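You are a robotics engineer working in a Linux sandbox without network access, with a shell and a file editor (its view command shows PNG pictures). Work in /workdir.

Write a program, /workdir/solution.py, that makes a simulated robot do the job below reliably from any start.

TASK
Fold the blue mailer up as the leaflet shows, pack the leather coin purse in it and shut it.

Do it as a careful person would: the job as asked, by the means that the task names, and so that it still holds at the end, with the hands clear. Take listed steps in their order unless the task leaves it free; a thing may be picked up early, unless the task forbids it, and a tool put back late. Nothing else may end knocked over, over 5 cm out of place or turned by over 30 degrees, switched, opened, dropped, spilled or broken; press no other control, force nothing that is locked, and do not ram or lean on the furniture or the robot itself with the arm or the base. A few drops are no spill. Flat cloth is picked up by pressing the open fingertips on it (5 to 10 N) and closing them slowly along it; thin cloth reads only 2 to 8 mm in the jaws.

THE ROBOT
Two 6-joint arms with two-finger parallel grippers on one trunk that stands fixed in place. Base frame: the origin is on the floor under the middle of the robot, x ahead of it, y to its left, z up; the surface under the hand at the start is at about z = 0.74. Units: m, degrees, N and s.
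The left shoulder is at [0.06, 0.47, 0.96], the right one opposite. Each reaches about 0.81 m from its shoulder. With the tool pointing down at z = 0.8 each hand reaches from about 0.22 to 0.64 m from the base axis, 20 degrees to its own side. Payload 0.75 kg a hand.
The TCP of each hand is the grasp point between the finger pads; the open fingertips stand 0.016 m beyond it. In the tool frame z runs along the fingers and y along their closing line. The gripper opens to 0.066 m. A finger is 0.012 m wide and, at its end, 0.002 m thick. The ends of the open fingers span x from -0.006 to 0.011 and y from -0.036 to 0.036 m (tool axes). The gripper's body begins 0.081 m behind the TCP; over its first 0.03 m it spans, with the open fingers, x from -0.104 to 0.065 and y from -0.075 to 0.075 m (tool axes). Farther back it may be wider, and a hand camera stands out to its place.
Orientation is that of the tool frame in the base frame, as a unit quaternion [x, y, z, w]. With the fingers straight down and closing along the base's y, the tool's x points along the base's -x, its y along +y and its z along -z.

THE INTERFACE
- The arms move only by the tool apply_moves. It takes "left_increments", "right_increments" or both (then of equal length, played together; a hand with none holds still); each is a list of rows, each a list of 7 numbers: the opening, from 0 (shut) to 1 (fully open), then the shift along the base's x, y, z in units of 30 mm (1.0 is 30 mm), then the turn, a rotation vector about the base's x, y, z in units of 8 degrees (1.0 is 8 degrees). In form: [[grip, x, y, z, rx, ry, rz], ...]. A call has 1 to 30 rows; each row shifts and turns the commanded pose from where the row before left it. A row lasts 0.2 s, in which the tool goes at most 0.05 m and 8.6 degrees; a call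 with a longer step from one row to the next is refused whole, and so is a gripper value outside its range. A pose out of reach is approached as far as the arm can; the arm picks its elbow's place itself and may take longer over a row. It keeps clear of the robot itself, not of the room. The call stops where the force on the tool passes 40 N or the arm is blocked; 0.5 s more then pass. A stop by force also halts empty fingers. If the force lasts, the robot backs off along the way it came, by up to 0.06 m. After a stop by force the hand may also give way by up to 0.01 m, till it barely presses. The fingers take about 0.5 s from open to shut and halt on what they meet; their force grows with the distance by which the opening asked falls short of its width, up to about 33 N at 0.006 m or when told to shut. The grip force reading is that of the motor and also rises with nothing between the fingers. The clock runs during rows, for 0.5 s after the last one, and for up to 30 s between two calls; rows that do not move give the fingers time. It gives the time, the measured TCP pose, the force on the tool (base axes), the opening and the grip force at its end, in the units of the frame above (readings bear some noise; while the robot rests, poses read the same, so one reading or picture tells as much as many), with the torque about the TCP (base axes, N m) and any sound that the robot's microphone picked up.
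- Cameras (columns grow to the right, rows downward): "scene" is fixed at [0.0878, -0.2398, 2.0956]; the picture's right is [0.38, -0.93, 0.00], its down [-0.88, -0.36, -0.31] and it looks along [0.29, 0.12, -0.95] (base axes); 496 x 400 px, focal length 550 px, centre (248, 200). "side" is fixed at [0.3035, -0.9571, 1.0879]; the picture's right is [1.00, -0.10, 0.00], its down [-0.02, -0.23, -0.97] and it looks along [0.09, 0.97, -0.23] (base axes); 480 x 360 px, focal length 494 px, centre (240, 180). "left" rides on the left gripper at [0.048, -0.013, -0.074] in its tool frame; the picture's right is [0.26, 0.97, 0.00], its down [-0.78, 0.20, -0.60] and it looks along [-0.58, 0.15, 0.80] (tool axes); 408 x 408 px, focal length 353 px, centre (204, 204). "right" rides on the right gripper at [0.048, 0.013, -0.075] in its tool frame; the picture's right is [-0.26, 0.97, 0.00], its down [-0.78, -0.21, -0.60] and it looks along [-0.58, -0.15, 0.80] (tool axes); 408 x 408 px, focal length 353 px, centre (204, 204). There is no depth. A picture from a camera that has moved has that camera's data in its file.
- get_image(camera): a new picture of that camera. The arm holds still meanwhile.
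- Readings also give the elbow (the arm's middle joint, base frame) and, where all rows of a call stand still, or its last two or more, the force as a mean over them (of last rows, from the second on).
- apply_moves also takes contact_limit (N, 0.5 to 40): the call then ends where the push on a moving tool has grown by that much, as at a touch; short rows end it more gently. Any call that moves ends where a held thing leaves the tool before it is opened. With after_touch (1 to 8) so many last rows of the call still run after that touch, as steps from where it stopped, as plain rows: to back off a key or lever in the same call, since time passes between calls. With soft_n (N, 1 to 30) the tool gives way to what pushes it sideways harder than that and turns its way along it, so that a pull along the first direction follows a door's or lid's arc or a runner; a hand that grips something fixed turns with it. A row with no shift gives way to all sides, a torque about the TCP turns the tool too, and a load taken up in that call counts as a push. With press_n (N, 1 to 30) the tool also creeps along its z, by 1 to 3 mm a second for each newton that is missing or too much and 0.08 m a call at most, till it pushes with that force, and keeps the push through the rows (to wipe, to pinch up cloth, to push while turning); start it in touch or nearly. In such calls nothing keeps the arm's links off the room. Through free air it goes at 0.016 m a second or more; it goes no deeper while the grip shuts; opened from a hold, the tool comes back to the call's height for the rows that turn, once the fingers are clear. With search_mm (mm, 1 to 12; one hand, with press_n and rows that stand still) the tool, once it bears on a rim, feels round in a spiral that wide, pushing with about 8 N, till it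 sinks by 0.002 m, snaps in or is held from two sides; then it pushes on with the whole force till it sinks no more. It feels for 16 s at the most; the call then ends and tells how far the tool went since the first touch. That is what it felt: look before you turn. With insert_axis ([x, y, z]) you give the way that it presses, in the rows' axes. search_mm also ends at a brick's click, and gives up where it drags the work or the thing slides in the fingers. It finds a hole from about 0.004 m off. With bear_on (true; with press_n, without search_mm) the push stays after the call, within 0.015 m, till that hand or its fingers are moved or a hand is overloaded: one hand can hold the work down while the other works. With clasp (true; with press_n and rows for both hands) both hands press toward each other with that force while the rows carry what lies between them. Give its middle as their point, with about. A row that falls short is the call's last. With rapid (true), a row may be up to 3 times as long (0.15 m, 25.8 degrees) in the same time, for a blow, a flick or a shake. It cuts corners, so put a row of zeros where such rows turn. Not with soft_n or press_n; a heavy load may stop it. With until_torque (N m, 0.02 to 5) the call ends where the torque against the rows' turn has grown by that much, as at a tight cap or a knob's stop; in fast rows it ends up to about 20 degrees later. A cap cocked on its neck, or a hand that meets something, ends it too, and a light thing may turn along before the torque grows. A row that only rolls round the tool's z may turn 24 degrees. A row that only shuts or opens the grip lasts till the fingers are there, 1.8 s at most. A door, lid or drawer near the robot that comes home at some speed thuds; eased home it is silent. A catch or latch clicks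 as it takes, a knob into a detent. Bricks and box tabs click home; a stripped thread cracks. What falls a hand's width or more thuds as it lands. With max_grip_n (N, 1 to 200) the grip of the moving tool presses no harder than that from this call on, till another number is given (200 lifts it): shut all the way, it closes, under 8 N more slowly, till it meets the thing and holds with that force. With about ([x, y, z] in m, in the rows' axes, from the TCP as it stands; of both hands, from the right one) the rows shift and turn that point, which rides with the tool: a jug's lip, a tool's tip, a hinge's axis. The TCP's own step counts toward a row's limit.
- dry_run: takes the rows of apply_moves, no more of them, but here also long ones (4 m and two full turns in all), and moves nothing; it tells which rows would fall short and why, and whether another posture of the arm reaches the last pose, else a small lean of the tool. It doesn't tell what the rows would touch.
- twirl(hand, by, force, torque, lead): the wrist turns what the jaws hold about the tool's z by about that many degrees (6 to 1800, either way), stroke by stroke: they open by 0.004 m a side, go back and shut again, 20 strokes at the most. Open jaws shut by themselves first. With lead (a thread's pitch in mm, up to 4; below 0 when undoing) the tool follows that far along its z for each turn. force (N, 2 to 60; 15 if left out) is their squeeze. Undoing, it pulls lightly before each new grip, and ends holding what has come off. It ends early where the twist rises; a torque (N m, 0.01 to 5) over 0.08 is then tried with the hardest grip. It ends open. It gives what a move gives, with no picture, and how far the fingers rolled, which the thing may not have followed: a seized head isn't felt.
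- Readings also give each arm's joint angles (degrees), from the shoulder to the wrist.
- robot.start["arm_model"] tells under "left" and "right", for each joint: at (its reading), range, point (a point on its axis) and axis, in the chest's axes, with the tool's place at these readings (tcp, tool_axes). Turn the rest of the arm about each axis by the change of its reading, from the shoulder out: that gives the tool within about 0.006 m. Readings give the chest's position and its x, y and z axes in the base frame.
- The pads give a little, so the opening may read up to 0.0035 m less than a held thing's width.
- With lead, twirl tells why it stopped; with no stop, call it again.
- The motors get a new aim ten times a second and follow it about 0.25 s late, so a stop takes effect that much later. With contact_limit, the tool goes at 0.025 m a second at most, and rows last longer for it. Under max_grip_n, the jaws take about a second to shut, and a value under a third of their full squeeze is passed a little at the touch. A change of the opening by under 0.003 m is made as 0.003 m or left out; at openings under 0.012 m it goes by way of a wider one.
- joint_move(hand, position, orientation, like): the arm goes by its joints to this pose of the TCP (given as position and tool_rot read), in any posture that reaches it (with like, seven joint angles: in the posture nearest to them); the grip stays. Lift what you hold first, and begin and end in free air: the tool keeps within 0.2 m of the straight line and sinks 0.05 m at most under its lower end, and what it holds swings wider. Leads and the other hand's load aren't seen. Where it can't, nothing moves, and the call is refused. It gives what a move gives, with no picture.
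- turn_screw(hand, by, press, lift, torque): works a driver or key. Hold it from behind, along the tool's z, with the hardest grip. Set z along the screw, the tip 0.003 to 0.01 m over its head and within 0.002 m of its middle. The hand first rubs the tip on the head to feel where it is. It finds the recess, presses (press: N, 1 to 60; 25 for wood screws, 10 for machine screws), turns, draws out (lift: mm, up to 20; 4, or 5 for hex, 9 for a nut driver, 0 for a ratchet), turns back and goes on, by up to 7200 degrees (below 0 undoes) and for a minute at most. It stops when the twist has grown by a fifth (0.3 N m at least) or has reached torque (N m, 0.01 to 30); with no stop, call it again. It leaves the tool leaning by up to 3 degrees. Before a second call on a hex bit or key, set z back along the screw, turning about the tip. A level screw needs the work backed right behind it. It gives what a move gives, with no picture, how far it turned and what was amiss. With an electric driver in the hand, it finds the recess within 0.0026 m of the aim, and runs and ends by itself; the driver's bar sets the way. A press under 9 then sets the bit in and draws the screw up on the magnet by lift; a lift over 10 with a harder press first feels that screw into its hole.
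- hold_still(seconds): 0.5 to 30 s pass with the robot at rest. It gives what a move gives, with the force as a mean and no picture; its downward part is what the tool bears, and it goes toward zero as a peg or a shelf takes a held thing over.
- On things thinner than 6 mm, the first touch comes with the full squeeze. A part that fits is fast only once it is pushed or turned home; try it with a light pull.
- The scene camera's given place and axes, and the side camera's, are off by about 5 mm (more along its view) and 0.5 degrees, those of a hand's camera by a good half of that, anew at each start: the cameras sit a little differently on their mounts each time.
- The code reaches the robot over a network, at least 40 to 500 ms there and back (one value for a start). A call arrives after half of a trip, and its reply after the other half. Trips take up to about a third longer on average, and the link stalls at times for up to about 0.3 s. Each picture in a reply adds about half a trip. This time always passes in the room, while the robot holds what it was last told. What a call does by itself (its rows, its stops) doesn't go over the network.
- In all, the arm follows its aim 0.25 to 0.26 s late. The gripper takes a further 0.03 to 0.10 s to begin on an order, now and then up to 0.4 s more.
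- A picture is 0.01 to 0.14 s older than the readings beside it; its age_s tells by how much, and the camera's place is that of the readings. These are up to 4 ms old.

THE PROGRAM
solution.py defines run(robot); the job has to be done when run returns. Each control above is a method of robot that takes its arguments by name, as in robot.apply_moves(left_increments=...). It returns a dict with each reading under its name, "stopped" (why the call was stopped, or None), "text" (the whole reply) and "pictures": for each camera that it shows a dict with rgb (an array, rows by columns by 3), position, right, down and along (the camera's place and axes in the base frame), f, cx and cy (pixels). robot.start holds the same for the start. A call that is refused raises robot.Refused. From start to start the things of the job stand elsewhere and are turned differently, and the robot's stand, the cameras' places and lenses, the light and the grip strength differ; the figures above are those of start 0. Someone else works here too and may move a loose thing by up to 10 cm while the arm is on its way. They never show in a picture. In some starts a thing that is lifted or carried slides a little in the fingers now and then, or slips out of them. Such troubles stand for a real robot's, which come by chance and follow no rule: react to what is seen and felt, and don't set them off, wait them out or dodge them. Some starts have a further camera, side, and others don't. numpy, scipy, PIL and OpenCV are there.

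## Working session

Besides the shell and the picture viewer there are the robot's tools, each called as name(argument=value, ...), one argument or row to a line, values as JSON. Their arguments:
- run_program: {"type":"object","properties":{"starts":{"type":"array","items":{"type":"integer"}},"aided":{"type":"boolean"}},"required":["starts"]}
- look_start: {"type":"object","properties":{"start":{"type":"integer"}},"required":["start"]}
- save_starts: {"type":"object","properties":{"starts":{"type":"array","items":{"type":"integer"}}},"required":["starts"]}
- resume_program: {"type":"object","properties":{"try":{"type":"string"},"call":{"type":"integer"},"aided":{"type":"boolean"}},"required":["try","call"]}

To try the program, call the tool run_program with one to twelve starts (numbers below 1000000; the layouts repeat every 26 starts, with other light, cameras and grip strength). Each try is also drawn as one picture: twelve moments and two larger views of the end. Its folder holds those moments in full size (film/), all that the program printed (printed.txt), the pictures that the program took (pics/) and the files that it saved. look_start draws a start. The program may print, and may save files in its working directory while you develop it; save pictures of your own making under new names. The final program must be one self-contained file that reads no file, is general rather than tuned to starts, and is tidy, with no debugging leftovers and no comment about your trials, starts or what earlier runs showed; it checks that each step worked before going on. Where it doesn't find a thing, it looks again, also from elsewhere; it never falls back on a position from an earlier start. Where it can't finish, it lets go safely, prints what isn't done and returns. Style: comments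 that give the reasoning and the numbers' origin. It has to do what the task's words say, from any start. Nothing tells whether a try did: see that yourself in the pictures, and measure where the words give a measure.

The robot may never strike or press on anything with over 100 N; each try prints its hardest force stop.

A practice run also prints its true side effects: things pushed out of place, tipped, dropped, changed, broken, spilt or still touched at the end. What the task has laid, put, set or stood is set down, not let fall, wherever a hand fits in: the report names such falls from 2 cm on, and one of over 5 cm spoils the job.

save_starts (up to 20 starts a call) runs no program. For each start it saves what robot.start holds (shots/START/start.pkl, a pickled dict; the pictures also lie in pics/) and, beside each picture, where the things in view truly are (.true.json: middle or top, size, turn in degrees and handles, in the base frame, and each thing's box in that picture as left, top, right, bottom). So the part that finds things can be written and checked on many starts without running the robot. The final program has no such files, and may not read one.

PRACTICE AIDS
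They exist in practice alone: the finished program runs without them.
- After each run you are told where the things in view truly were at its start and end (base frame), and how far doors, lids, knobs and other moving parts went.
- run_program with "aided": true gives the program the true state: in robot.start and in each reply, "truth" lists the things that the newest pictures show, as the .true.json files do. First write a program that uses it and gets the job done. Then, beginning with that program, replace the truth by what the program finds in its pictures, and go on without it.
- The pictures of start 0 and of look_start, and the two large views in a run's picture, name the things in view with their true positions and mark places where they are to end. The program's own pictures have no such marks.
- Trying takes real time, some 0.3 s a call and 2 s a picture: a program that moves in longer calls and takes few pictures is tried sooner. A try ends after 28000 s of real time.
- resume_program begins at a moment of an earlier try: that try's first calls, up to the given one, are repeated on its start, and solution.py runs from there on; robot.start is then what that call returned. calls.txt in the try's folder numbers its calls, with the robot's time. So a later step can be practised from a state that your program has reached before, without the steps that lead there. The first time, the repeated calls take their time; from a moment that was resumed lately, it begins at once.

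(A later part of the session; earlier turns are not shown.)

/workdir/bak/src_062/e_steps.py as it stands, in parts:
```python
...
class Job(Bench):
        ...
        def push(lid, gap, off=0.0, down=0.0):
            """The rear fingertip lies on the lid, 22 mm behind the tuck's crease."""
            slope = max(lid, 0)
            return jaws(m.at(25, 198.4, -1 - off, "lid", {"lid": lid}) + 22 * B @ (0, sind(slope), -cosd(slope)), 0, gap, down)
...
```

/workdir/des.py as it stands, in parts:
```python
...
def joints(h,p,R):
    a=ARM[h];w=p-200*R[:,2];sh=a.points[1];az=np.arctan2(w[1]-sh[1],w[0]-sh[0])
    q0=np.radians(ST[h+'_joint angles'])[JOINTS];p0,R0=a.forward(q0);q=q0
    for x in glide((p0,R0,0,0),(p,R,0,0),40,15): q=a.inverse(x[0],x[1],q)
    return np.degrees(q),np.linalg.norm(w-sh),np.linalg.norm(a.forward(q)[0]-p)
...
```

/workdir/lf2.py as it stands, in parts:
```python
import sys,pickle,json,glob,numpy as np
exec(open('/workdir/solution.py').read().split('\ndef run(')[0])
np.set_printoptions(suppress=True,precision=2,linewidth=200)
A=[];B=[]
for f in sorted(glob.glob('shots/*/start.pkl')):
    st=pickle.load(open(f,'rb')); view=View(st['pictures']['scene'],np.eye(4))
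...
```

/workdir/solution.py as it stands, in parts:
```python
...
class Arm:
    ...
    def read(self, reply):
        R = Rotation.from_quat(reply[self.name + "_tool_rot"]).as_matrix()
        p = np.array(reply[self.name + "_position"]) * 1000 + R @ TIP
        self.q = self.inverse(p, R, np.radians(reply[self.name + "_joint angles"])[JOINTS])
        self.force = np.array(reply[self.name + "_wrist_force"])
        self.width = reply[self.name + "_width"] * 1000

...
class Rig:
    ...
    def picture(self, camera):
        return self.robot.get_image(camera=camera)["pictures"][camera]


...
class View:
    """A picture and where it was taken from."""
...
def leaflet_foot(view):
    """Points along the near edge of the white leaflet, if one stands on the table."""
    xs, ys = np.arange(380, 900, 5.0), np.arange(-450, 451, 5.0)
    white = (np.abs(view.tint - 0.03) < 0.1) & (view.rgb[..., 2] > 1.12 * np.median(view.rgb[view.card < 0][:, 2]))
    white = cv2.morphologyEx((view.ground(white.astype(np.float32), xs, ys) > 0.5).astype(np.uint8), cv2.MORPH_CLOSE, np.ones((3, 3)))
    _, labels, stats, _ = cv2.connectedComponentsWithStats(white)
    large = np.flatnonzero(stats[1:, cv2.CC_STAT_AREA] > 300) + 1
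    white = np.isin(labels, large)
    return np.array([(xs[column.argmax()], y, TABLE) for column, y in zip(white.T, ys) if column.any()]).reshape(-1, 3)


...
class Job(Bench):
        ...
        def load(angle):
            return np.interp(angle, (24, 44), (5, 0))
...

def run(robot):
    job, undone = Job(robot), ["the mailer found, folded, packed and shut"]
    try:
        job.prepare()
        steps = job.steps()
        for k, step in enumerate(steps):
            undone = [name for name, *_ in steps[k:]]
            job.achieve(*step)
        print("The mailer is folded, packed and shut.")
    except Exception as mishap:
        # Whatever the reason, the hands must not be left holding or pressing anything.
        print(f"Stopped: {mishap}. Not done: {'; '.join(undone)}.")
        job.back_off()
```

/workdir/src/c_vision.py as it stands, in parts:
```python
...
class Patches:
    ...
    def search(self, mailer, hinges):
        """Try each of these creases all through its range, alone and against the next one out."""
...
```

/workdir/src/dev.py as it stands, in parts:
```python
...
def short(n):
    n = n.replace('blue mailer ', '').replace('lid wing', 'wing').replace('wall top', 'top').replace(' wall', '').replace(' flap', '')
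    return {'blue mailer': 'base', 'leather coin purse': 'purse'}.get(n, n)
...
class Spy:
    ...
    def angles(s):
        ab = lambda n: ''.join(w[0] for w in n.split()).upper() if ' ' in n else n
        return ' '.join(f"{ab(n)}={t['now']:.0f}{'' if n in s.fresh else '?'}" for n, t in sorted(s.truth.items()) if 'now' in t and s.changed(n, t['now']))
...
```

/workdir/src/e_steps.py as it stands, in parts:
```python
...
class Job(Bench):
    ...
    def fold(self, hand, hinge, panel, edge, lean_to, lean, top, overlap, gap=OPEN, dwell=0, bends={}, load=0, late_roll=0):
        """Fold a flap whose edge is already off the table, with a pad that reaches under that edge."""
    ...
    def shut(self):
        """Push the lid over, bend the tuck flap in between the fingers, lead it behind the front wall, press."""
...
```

```bash
cd /workdir && cat > lf3.py <<'E'
import sys,pickle,json,glob,numpy as np
src=open('/workdir/solution.py').read().split('\ndef run(')[0]
exec(src); old=leaflet_foot
exec(src.replace('1.12 * np.median','1.33 * np.median')); new=leaflet_foot
out=[]
for f in sorted(glob.glob('shots/*/start.pkl')):
    st=pickle.load(open(f,'rb')); view=View(st['pictures']['scene'],np.eye(4))
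    a,b=old(view),new(view)
    da={p[1]:p[0] for p in a}; d=np.array([p[0]-da[p[1]] for p in b if p[1] in da])
    if len(a)-len(b)>5 or np.percentile(np.abs(d),80)>5 or abs(a[:,0].min()-b[:,0].min())>5: print(f,len(a),len(b),a[:,0].min(),b[:,0].min() if len(b) else None,np.percentile(d,[50,80,100]))
print('done')
E
python3 lf3.py
```

```text
shots/1088/start.pkl 126 99 380.0 650.0 [ 0.  0. 25.]
shots/1093/start.pkl 121 103 380.0 575.0 [  0.   5. 440.]
done
```

```bash
cd /workdir && cat > src/0_head.py <<'E'
"""Fold the blue mailer from its flat blank, pack the coin purse in it and shut it.

The order is the leaflet's: long walls up, ears in, side walls up, side walls rolled over the ears and
locked, tuck flap and wings folded, lid shut. The purse goes in just before the lid comes down.

The card is modelled as stiff panels on springy creases. The flat blank first serves as a gauge for
the arms' and cameras' errors. From then on one hand holds the work while the other folds, mostly by
pushing a crease well past its mark so that it springs back to it. After each step the model is fitted
to fresh pictures, and the step is repeated until they show that it is done.

Lengths are in mm, forces in N and angles in degrees, except for joint angles and rotation vectors,
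which are in radians. Only the calls to the robot use metres.
"""
E
cat > src/a_arm.py <<'E'
import re
from copy import copy
from functools import lru_cache, partial
from itertools import product

import cv2
import numpy as np
from scipy.optimize import least_squares
from scipy.spatial import ConvexHull
from scipy.spatial.transform import Rotation

# ---------------------------------------------------------------- the arms
HANDS = ("left", "right")
OTHER = {"left": "right", "right": "left"}
SIDE = {"left": -1, "right": 1}       # the end of the mailer that each hand is nearer to
UP = np.array([0.0, 0.0, 1.0])
TABLE = 740.0                         # the given height of the work surface
PLATE = (188.0, 960.0)                # the robot's base plate: it keeps its hands out of x and z below these
OPEN = 66.0                           # the jaws' widest gap
TIP = np.array([5.0, 0.0, 16.0])      # middle of the shut fingertips, tool frame; all poses here are of this point
# The hand cameras' places and lines of sight in the tool frame, as given.
CAMERA = {"left": np.array([48.0, -13, -74]), "right": np.array([48.0, 13, -75])}
CAMERA_AXIS = {"left": np.array([-0.58, 0.15, 0.8]), "right": np.array([-0.58, -0.15, 0.8])}
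JOINTS = [0, 1, 3, 4, 5, 6]           # the third of the seven joint readings never changes
# The joints are soft, so the hand stops up to a centimetre short of its command. These figures, from the
# shoulder out, are fitted to the gap between commanded and read poses; they leave about 2 mm of it.
STIFFNESS = np.array([150.0, 280.0, 280.0, 25.0, 80.0, 25.0])    # N m per radian, against a push at the hand
SAG = np.array([0, 0.19, 0.15, 0.7, 0.5, 0])                     # degrees per N m of the links' weight
FRICTION = np.array([0.18, 0.43, 0.45, 0.14, 0.26, 0.2])         # degrees by which a turning joint trails
FRICTION_PER_LOAD = np.array([0, 0.12, 0, 0, 0, 0])              # and so much more per N m of that weight


class Failed(Exception):
    """A step did not go as planned."""


def unit(v):
    v = np.asarray(v, float)
    return v / np.linalg.norm(v)


def turn(vector):
    """The matrix for a rotation vector."""
    return cv2.Rodrigues(np.asarray(vector, float))[0]


def rotvec(matrix):
    return Rotation.from_matrix(matrix).as_rotvec()


def axes(z, x_hint):
    """Tool orientation with the fingers along z and the camera's side towards x_hint."""
    z = unit(z)
    x = unit(np.asarray(x_hint, float) - z * (z @ x_hint))
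    return np.column_stack([x, np.cross(z, x), z])


def sind(a):
    return np.sin(np.radians(a))


def cosd(a):
    return np.cos(np.radians(a))


class Arm:
    """One arm: its kinematics, where it truly is, and what it has to be told to get somewhere.

    q holds the joint readings and aim the readings that are wanted; offset makes either of them true
    angles. command is the pose that the robot has been told, which the rows change step by step."""

    def __init__(self, start, name):
        self.name = name
        model = start["arm_model"][name]
        chest = np.array([0.0, 0.0, start["chest position"][2]]) * 1000
        self.q_model = np.radians(model["at"])[JOINTS]
        self.points = np.array(model["point"])[JOINTS] * 1000 + chest
        self.axes = np.array([unit(model["axis"][j]) for j in JOINTS])
        self.limits = np.radians(model["range"])[JOINTS]
        self.tool = Rotation.from_matrix(np.array(model["tool_axes"]).T).as_matrix()
        self.tip = np.array(model["tcp"]) * 1000 + chest + self.tool @ TIP
        self.offset = np.zeros(6)     # true joint angles minus the read ones
        self.mount = np.zeros(6)      # how the camera sits off its given place: a shift and a turn
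        self.read(start)
        self.forget_command()
        self.gap = OPEN

    def forward(self, q, jacobian=False):
        """The fingertips' place and orientation. With the Jacobian, it also leaves the joints' places in self.joints."""
        R, t = np.eye(3), np.zeros(3)
        points, directions = np.zeros((6, 3)), np.zeros((6, 3))
        for j in range(6):
            points[j], directions[j] = R @ self.points[j] + t, R @ self.axes[j]
            R = R @ turn(self.axes[j] * (q[j] - self.q_model[j]))
            t = points[j] - R @ self.points[j]
        p, R = R @ self.tip + t, R @ self.tool
        if jacobian:
            self.joints = points
            return p, R, np.vstack([np.cross(directions, p - points).T, directions.T])
        return p, R

    def inverse(self, p, R, q):
        """The joint angles near q for a pose, by damped least squares. Turns count as at 200 mm, the hand's length."""
        scale = np.array([1, 1, 1, 200, 200, 200.0])
        q = q.copy()
        for _ in range(60):
            p1, R1, J = self.forward(q, True)
            error = np.r_[p - p1, rotvec(R @ R1.T)] * scale
            if np.abs(error).max() < 0.01:
                break
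            J = J * scale[:, None]
            step = np.linalg.solve(J.T @ J + 4 * np.eye(6), J.T @ error)
            q += step * min(1, 0.3 / np.abs(step).max())
        return q

    def solve(self, p, R):
        """True joint angles for a pose, with the wrist bent the way that keeps it off its limits."""
        bearing = np.arctan2(p[1] - self.points[0][1], p[0] - self.points[0][0])
        q = self.q_model.copy()
        q[0] += np.sign(self.axes[0][2]) * (bearing - np.arctan2(*(self.tip - self.points[0])[1::-1]))
        p0, R0 = self.forward(q)
        for t in (0.33, 0.67, 1):
            q = self.inverse(p0 + t * (p - p0), turn(t * rotvec(R @ R0.T)) @ R0, q)
        if q[4] < 0:
            q = q * (1, 1, 1, 1, -1, 1) + (0, 0, 0, np.pi, 0, np.pi)
        q[3:] = (q[3:] + np.pi) % (2 * np.pi) - np.pi
        return q

    def reaches(self, p, R, bend=18):
        """Whether a pose can be held with no joint at its limit and with the wrist and the elbow both bent.
        Near a straight wrist, or one more than 585 mm from the shoulder, the arm stops following its rows."""
        q = self.solve(p, R)
        tip = self.forward(q, True)[0]
        inside = ((q > self.limits[:, 0] + 0.05) & (q < self.limits[:, 1] - 0.05)).all()
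        bent = q[4] > np.radians(bend) and np.linalg.norm(self.joints[4] - self.joints[1]) < 585
        return inside and bent and np.linalg.norm(tip - p) < 1

    def placed(self, q, p):
        """The joint angles that bring the fingertips to p with the wrist joints left as they are."""
        q = q.copy()
        for _ in range(12):
            tip, _, J = self.forward(q, True)
            if np.abs(p - tip).max() < 0.05:
                break
            step = np.linalg.solve(J[:3, :3].T @ J[:3, :3] + 100 * np.eye(3), J[:3, :3].T @ (p - tip))
            q[:3] += step * min(1, 0.3 / np.abs(step).max())
        return q

    def route(self, q0, q1):
        """Poses on a straight line between two postures. The wrist joints turn evenly, so that the wrist
        neither stretches out on the way nor meets its limits."""
        p0, p1 = self.forward(q0)[0], self.forward(q1)[0]
        n = int(max(1, np.ceil(np.linalg.norm(p1 - p0) / 25), np.ceil(np.degrees(np.abs(q1 - q0).max()) / 7)))
        return [self.forward(self.placed(q0 + (q1 - q0) * t, p0 + (p1 - p0) * t)) for t in np.arange(1, n + 1) / n]

    def read(self, reply):
        # The joints are read to 0.1 degrees only; the tool's pose gives them more finely.
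        R = Rotation.from_quat(reply[self.name + "_tool_rot"]).as_matrix()
        p = np.array(reply[self.name + "_position"]) * 1000 + R @ TIP
        self.q = self.inverse(p, R, np.radians(reply[self.name + "_joint angles"])[JOINTS])
        self.width = reply[self.name + "_width"] * 1000

    def forget_command(self):
        """Start afresh: no push, and no knowledge of which way each joint last turned."""
        self.way, self.push = np.zeros(6), np.zeros(3)
        self.guess_command()

    def guess_command(self):
        """A stop, or a row that falls short, leaves the command at whatever holds the arm where it got to."""
        self.aim, self.anchor, self.exact = self.q.copy(), self.q.copy(), False
        self.command = self.forward(self.aim + self.lead())

    def pose(self):
        """Where the fingertips truly are."""
        return self.forward(self.q + self.offset)

    def goal(self):
        """Where they are meant to be."""
        return self.forward(self.aim + self.offset)

    def lead(self):
        """How far the command has to lead the joints: their sag under gravity, friction and push."""
        _, R, J = self.forward(self.aim, True)
        shoulder, elbow, wrist = self.joints[[1, 2, 4]]
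        # Upper arm, forearm and hand: centre, nominal mass in kg, and how many joints carry it.
        links = ((shoulder + elbow) / 2, 0.8, 2), ((elbow + wrist) / 2, 0.75, 3), (wrist + 90 * R[:, 2], 0.75, 6)
        load = np.zeros(6)
        for centre, kg, n in links:
            load[:n] += (np.cross(centre - self.joints, -9.81e-3 * kg * UP) * J[3:].T).sum(1)[:n]
        drag = FRICTION + FRICTION_PER_LOAD * np.abs(load)
        return np.radians(self.way * drag - SAG * load) + J[:3].T @ self.push / 1000 / STIFFNESS

    def row(self, p, R, gap, push):
        """The row that brings the true fingertips to (p, R), pushing there with this force. The force is set
        through the joints' stiffness, since friction swamps its reading."""
        self.push = push
        self.aim = self.inverse(p, R, self.aim + self.offset) - self.offset
        # Play of 0.05 degrees keeps the lead from flipping on a joint that barely moves.
        play = np.radians(0.05)
        moved = np.abs(self.aim - self.anchor) > play
        self.way[moved] = np.sign(self.aim - self.anchor)[moved]
        self.anchor = np.clip(self.anchor, self.aim - play, self.aim + play)
        p1, R1 = self.forward(self.aim + self.lead())
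        p0, R0 = self.command
        shift, spin = (p1 - R1 @ TIP) - (p0 - R0 @ TIP), np.degrees(rotvec(R1 @ R0.T))
        # A row may go 50 mm and 8.6 degrees; what is cut off here is made up in the next one.
        scale = min(1, 49 / (np.linalg.norm(shift) + 1e-9), 8.5 / (np.linalg.norm(spin) + 1e-9))
        # The robot counts in 0.1 mm and 0.01 degrees; rounding here keeps both sums alike.
        shift, spin = np.round(shift * scale, 1), np.round(spin * scale, 2)
        R1 = turn(np.radians(spin)) @ R0
        self.command = (p0 - R0 @ TIP + shift + R1 @ TIP, R1)
        self.gap = gap
        return [float(v) for v in (gap / OPEN, *shift / 30, *spin / 8)]


def glide(start, end, step):
    """Evenly spaced (tip, orientation, gap, push) from start, exclusive, to end; 7.5 degrees apart at most."""
    (p0, R0, _, f0), (p1, R1, gap, f1) = start, end
    spin = rotvec(R1 @ R0.T)
    n = int(max(1, np.ceil(np.linalg.norm(p1 - p0) / step), np.ceil(np.degrees(np.linalg.norm(spin)) / 7.5)))
    return [(p0 + (p1 - p0) * k / n, turn(spin * k / n) @ R0, gap, f0 + (f1 - f0) * k / n) for k in range(1, n + 1)]


class Rig:
    """Both arms, and all calls that move them."""

    def __init__(self, robot):
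        self.robot = robot
        self.arm = {h: Arm(robot.start, h) for h in HANDS}
        self.clicks = 0               # how often a tab has been heard to go home

    def path(self, hand, stops, step):
        """One pose for each row. What a stop leaves out or gives as None stays as it was."""
        arm = self.arm[hand]
        last, rows = (*arm.goal(), arm.gap, arm.push), []
        for stop in stops:
            stop = tuple(stop) + (None,) * (4 - len(stop))
            stop = (np.asarray(stop[0], float),) + tuple(b if a is None else a for a, b in zip(stop[1:], last[1:]))
            rows += glide(last, stop, step)
            last = stop
        return rows

    def move(self, step=20.0, wait=0, touch=None, carrying=False, **stops):
        """Take the hands through their lists of (tip[, orientation[, gap[, push]]]), by step mm a row,
        then stand still for so many rows. Raises Failed where the robot stops short."""
        paths = {h: self.path(h, s, step) for h, s in stops.items()}
        n = max(map(len, paths.values())) + wait
        done = 0
        while done < n:
            batch = range(done, min(n, done + 30))
            args = {h + "_increments": [self.arm[h].row(*path[min(k, len(path) - 1)]) for k in batch]
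                    for h, path in paths.items()}
            if touch:
                args["contact_limit"] = touch
            reply = self.robot.apply_moves(**args)
            for arm in self.arm.values():
                arm.read(reply)
            done = batch.stop
            self.clicks += "click" in reply["text"]
            stopped = reply["stopped"]
            if stopped:
                # A stop resets the command of both arms, so one that was holding has to press anew.
                for h, arm in self.arm.items():
                    paths.setdefault(h, [(*arm.goal(), arm.gap, arm.push)])
                    arm.forget_command()
                if carrying or "left the tool" not in stopped:
                    raise Failed("the move was " + stopped)
                # A flap that folds away between the jaws counts as a slip, too: go on from that row.
                row = re.search(r"row (\d+)", stopped)
                done = min(n - 1, batch.start + int(row[1])) if row else batch.start
            for h in paths:
                if h + " hand out of reach" in reply["text"]:
                    self.arm[h].guess_command()
                    raise Failed(f"the {h} hand could not reach")

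    def jump(self, hand, p, R):
        """A move by the joints. Unlike rows it sets the command outright, so afterwards that is known exactly."""
        arm = self.arm[hand]
        aim = arm.inverse(p, R, arm.q + arm.offset) - arm.offset
        p1, R1 = arm.forward(aim)
        position, quaternion = np.round((p1 - R1 @ TIP) / 1000, 4), Rotation.from_matrix(R1).as_quat()
        arm.read(self.robot.joint_move(hand=hand, position=position.tolist(), orientation=quaternion.tolist()))
        arm.forget_command()
        arm.command, arm.exact = (position * 1000 + R1 @ TIP, R1), True

    def picture(self, camera):
        return self.robot.get_image(camera=camera)["pictures"][camera]
E
cat > src/b_model.py <<'E'


# ---------------------------------------------------------------- the mailer
# Coordinates on the flat blank: u runs to the right along the base, v from its middle towards the
# lid. The outlines were measured in the hand cameras' pictures; the card is 2 mm thick.
def mirrored(half):
    return half + [(-u, v) for u, v in half[::-1] if u]


def make_panels():
    """name: (parent, a point of the crease, direction away from the crease, outline)."""
    front = [(0, -88), (7.4, -91.2), (10.5, -98.6), (84.2, -98.6), (84.2, -51.2)]      # with its thumb notch
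    tuck = [(72, 198.4), (72, 219), (70.3, 227), (66, 234), (59, 238.7), (51, 240.3)]
    panels = {
        "base": (None, (0, 0), (0, 0), mirrored([(87, -51.2), (87, 51.2)])),
        "front": ("base", (0, -51.2), (0, -1), mirrored(front)),
        "back": ("base", (0, 51.2), (0, 1), mirrored([(84.2, 51.2), (84.2, 98.6)])),
        "lid": ("back", (0, 98.6), (0, 1), mirrored([(77.1, 98.6), (77.1, 198.4)])),
        "tuck": ("lid", (0, 198.4), (0, 1), mirrored(tuck)),
    }
    ear = [(84.2, 54.2), (126, 54.2), (130, 58), (130, 81), (105, 95.4), (84.2, 96.7)]
    wing = [(77.1, 101.3), (88, 106), (96, 113.3), (106.4, 127.8), (114.8, 143.5), (114.8, 180), (77.1, 192.5)]
    for hand, s in SIDE.items():
        # A side wall is double: an outer wall, a narrow top, and an inner wall whose tab locks in the floor.
        for name, parent, u0, outline in (
                ("front ear", "front", 84.2, [(u, -v) for u, v in ear]),
                ("back ear", "back", 84.2, ear),
                ("wing", "lid", 77.1, wing),
                ("outer", "base", 87, [(87, -52.2), (134.6, -52.2), (134.6, 52.2), (87, 52.2)]),
                ("top", hand + " outer", 134.6, [(134.6, -48.7), (140.2, -48.7), (140.2, 48.7), (134.6, 48.7)]),
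                ("inner", hand + " top", 140.2, [(140.2, -48.4), (185.5, -45.5), (185.5, 45.5), (140.2, 48.4)])):
            panels[hand + " " + name] = (parent, (s * u0, 0), (s, 0), [(s * u, v) for u, v in outline])
    return panels


PANELS = make_panels()


def sheet(panel):
    """Points along a panel's outline and all over it, closer together than a finger is wide; flat coordinates."""
    corners = np.array([(u, v, 0.0) for u, v in PANELS[panel][3]])
    rim = [np.linspace(a, b, int(np.linalg.norm(b - a) / 5) + 1, endpoint=False)
           for a, b in zip(corners, np.roll(corners, -1, 0))]
    outline = np.array(PANELS[panel][3], np.float32)
    (u0, v0), (u1, v1) = outline.min(0), outline.max(0)
    inside = [(u, v, 0.0) for u in np.arange(u0 + 4, u1, 9) for v in np.arange(v0 + 4, v1, 9)
              if cv2.pointPolygonTest(outline, (float(u), float(v)), False) > 0]
    return np.vstack(rim + inside)


SHEETS = {panel: sheet(panel) for panel in PANELS}


class Mailer:
    """Where the mailer lies and how far each crease is folded (0 is flat). A crease has the name of the
    panel beyond it. At a yaw of -90 the front wall faces the robot."""

    def __init__(self, x, y, yaw):
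        self.x, self.y, self.yaw = x, y, yaw
        self.fold = dict.fromkeys(list(PANELS)[1:], 0.0)
        self.firm = frozenset()     # creases that a locked side wall holds square

    def copy(self):
        twin = Mailer(self.x, self.y, self.yaw)
        twin.fold, twin.firm = dict(self.fold), self.firm
        return twin

    def frame(self, panel="base", folds=None, parent_frame=None):
        """(R, t) that take a panel's flat coordinates, with heights from its mid-plane, into the room.
        folds: angles to use in place of the present ones."""
        parent, crease, away, _ = PANELS[panel]
        if parent is None:
            return turn(UP * np.radians(self.yaw)), np.array([self.x, self.y, TABLE + 1])
        R, t = parent_frame or self.frame(parent, folds)
        angle = (folds or {}).get(panel, self.fold[panel])
        hinge, crease = turn(np.radians(angle) * np.array([away[1], -away[0], 0.0])), np.array([*crease, 0.0])
        return R @ hinge, t + R @ (crease - hinge @ crease)

    def frames(self):
        frames = {}
        for panel, (parent, *_) in PANELS.items():
            frames[panel] = self.frame(panel, None, frames.get(parent))
        return frames

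    def at(self, u, v, height, panel="base", folds=None):
        """A point of a panel, in the room; a height of -1 is its outer face."""
        R, t = self.frame(panel, folds)
        return t + R @ (u, v, height)

    def polygons(self):
        return [np.array(PANELS[panel][3]) @ R[:, :2].T + t for panel, (R, t) in self.frames().items()]

    def cloud(self):
        return np.vstack([SHEETS[panel] @ R.T + t for panel, (R, t) in self.frames().items()])


# ---------------------------------------------------------------- the hand's shape
def block(*spans):
    """All points that take one coordinate from each span."""
    return np.array(np.meshgrid(*spans), float).reshape(3, -1).T


@lru_cache(None)
def hand_parts(gap):
    """(corners, face equations) of convex pieces that cover the hand, from its fingertips in tool axes.
    The body has its given measures; the fingers are wedges, measured in the cameras' pictures."""
    finger = np.array([(0, 0, 16), (10, 0, 16), (0, 2, 16), (10, 2, 16), (-28, 5, -50), (20, 4, -29), (-28, 33, -50),
                       (20, 23, -29), (-25, 5, -70), (20, 5, -70), (-25, 42, -70), (20, 42, -70)]) + (0, gap / 2, 0)
    parts = [finger, finger * (1, -1, 1),
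             block((-30, 25), (-75, 75), (-111, -70)),      # the fingers' rail
             block((-104, -25), (-23, 23), (-135, -81)),    # a bracket on the far side
             block((25, 65), (-28, 28), (-111, -66)),       # the camera
             block((-45, 45), (-35, 35), (-200, -111))]     # motor and wrist
    return [(part - TIP, ConvexHull(part - TIP).equations) for part in parts]


def hand_cloud(p, R, gap):
    """Points all through a hand at this pose: the corners of its pieces and some between them."""
    points = [(part[:, None] * t + part * (1 - t)).reshape(-1, 3)
              for part, _ in hand_parts(round(gap)) for t in (0.2, 0.5)]
    return np.unique(np.vstack(points).round(), axis=0) @ R.T + p


def clearance(cloud, p, R, gap):
    """How far the hand is from the cloud, the table and the robot's own base plate; 24 mm at the most."""
    parts = hand_parts(round(gap))
    local = (cloud - p) @ R
    local = local[(np.abs(local - (-25, 0, -95)) < (125, 110, 135)).all(1)]      # farther points cannot matter
    room = [(local @ faces[:, :3].T + faces[:, 3]).max(1).min(initial=25.0) - 1 for _, faces in parts]
    corners = np.vstack([part for part, _ in parts]) @ R.T + p
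    off_plate = np.maximum(corners[:, 0] - PLATE[0], corners[:, 2] - PLATE[1]).min()
    return min(*room, corners[:, 2].min() - TABLE, off_plate)
E
grep -n 'rim(' src/*.py; grep -n '\.force\|rig\.reply\|self\.reply' src/*.py | cut -c1-140
```

```text
src/e_steps.py:539:    def hold_rim(self, force=16):
src/e_steps.py:552:        self.hold_rim()
src/dev2.py:40:            txt = f"{h[0]} at {B.T @ (a.pose()[0] - s.m.at(0, 0, -1))} err {B.T @ (a.pose()[0] - a.goal()[0])} F {np.round(B.
src/dev2.py:55:            j.save(); j.sp.say('=====', j.k, steps[j.k][0], 't=%.0f' % j.rig.reply.get('time_s', 0))
src/dev2.py:57:        j.save(); j.sp.say('===== END', 't=%.0f' % j.rig.reply.get('time_s', 0))
```

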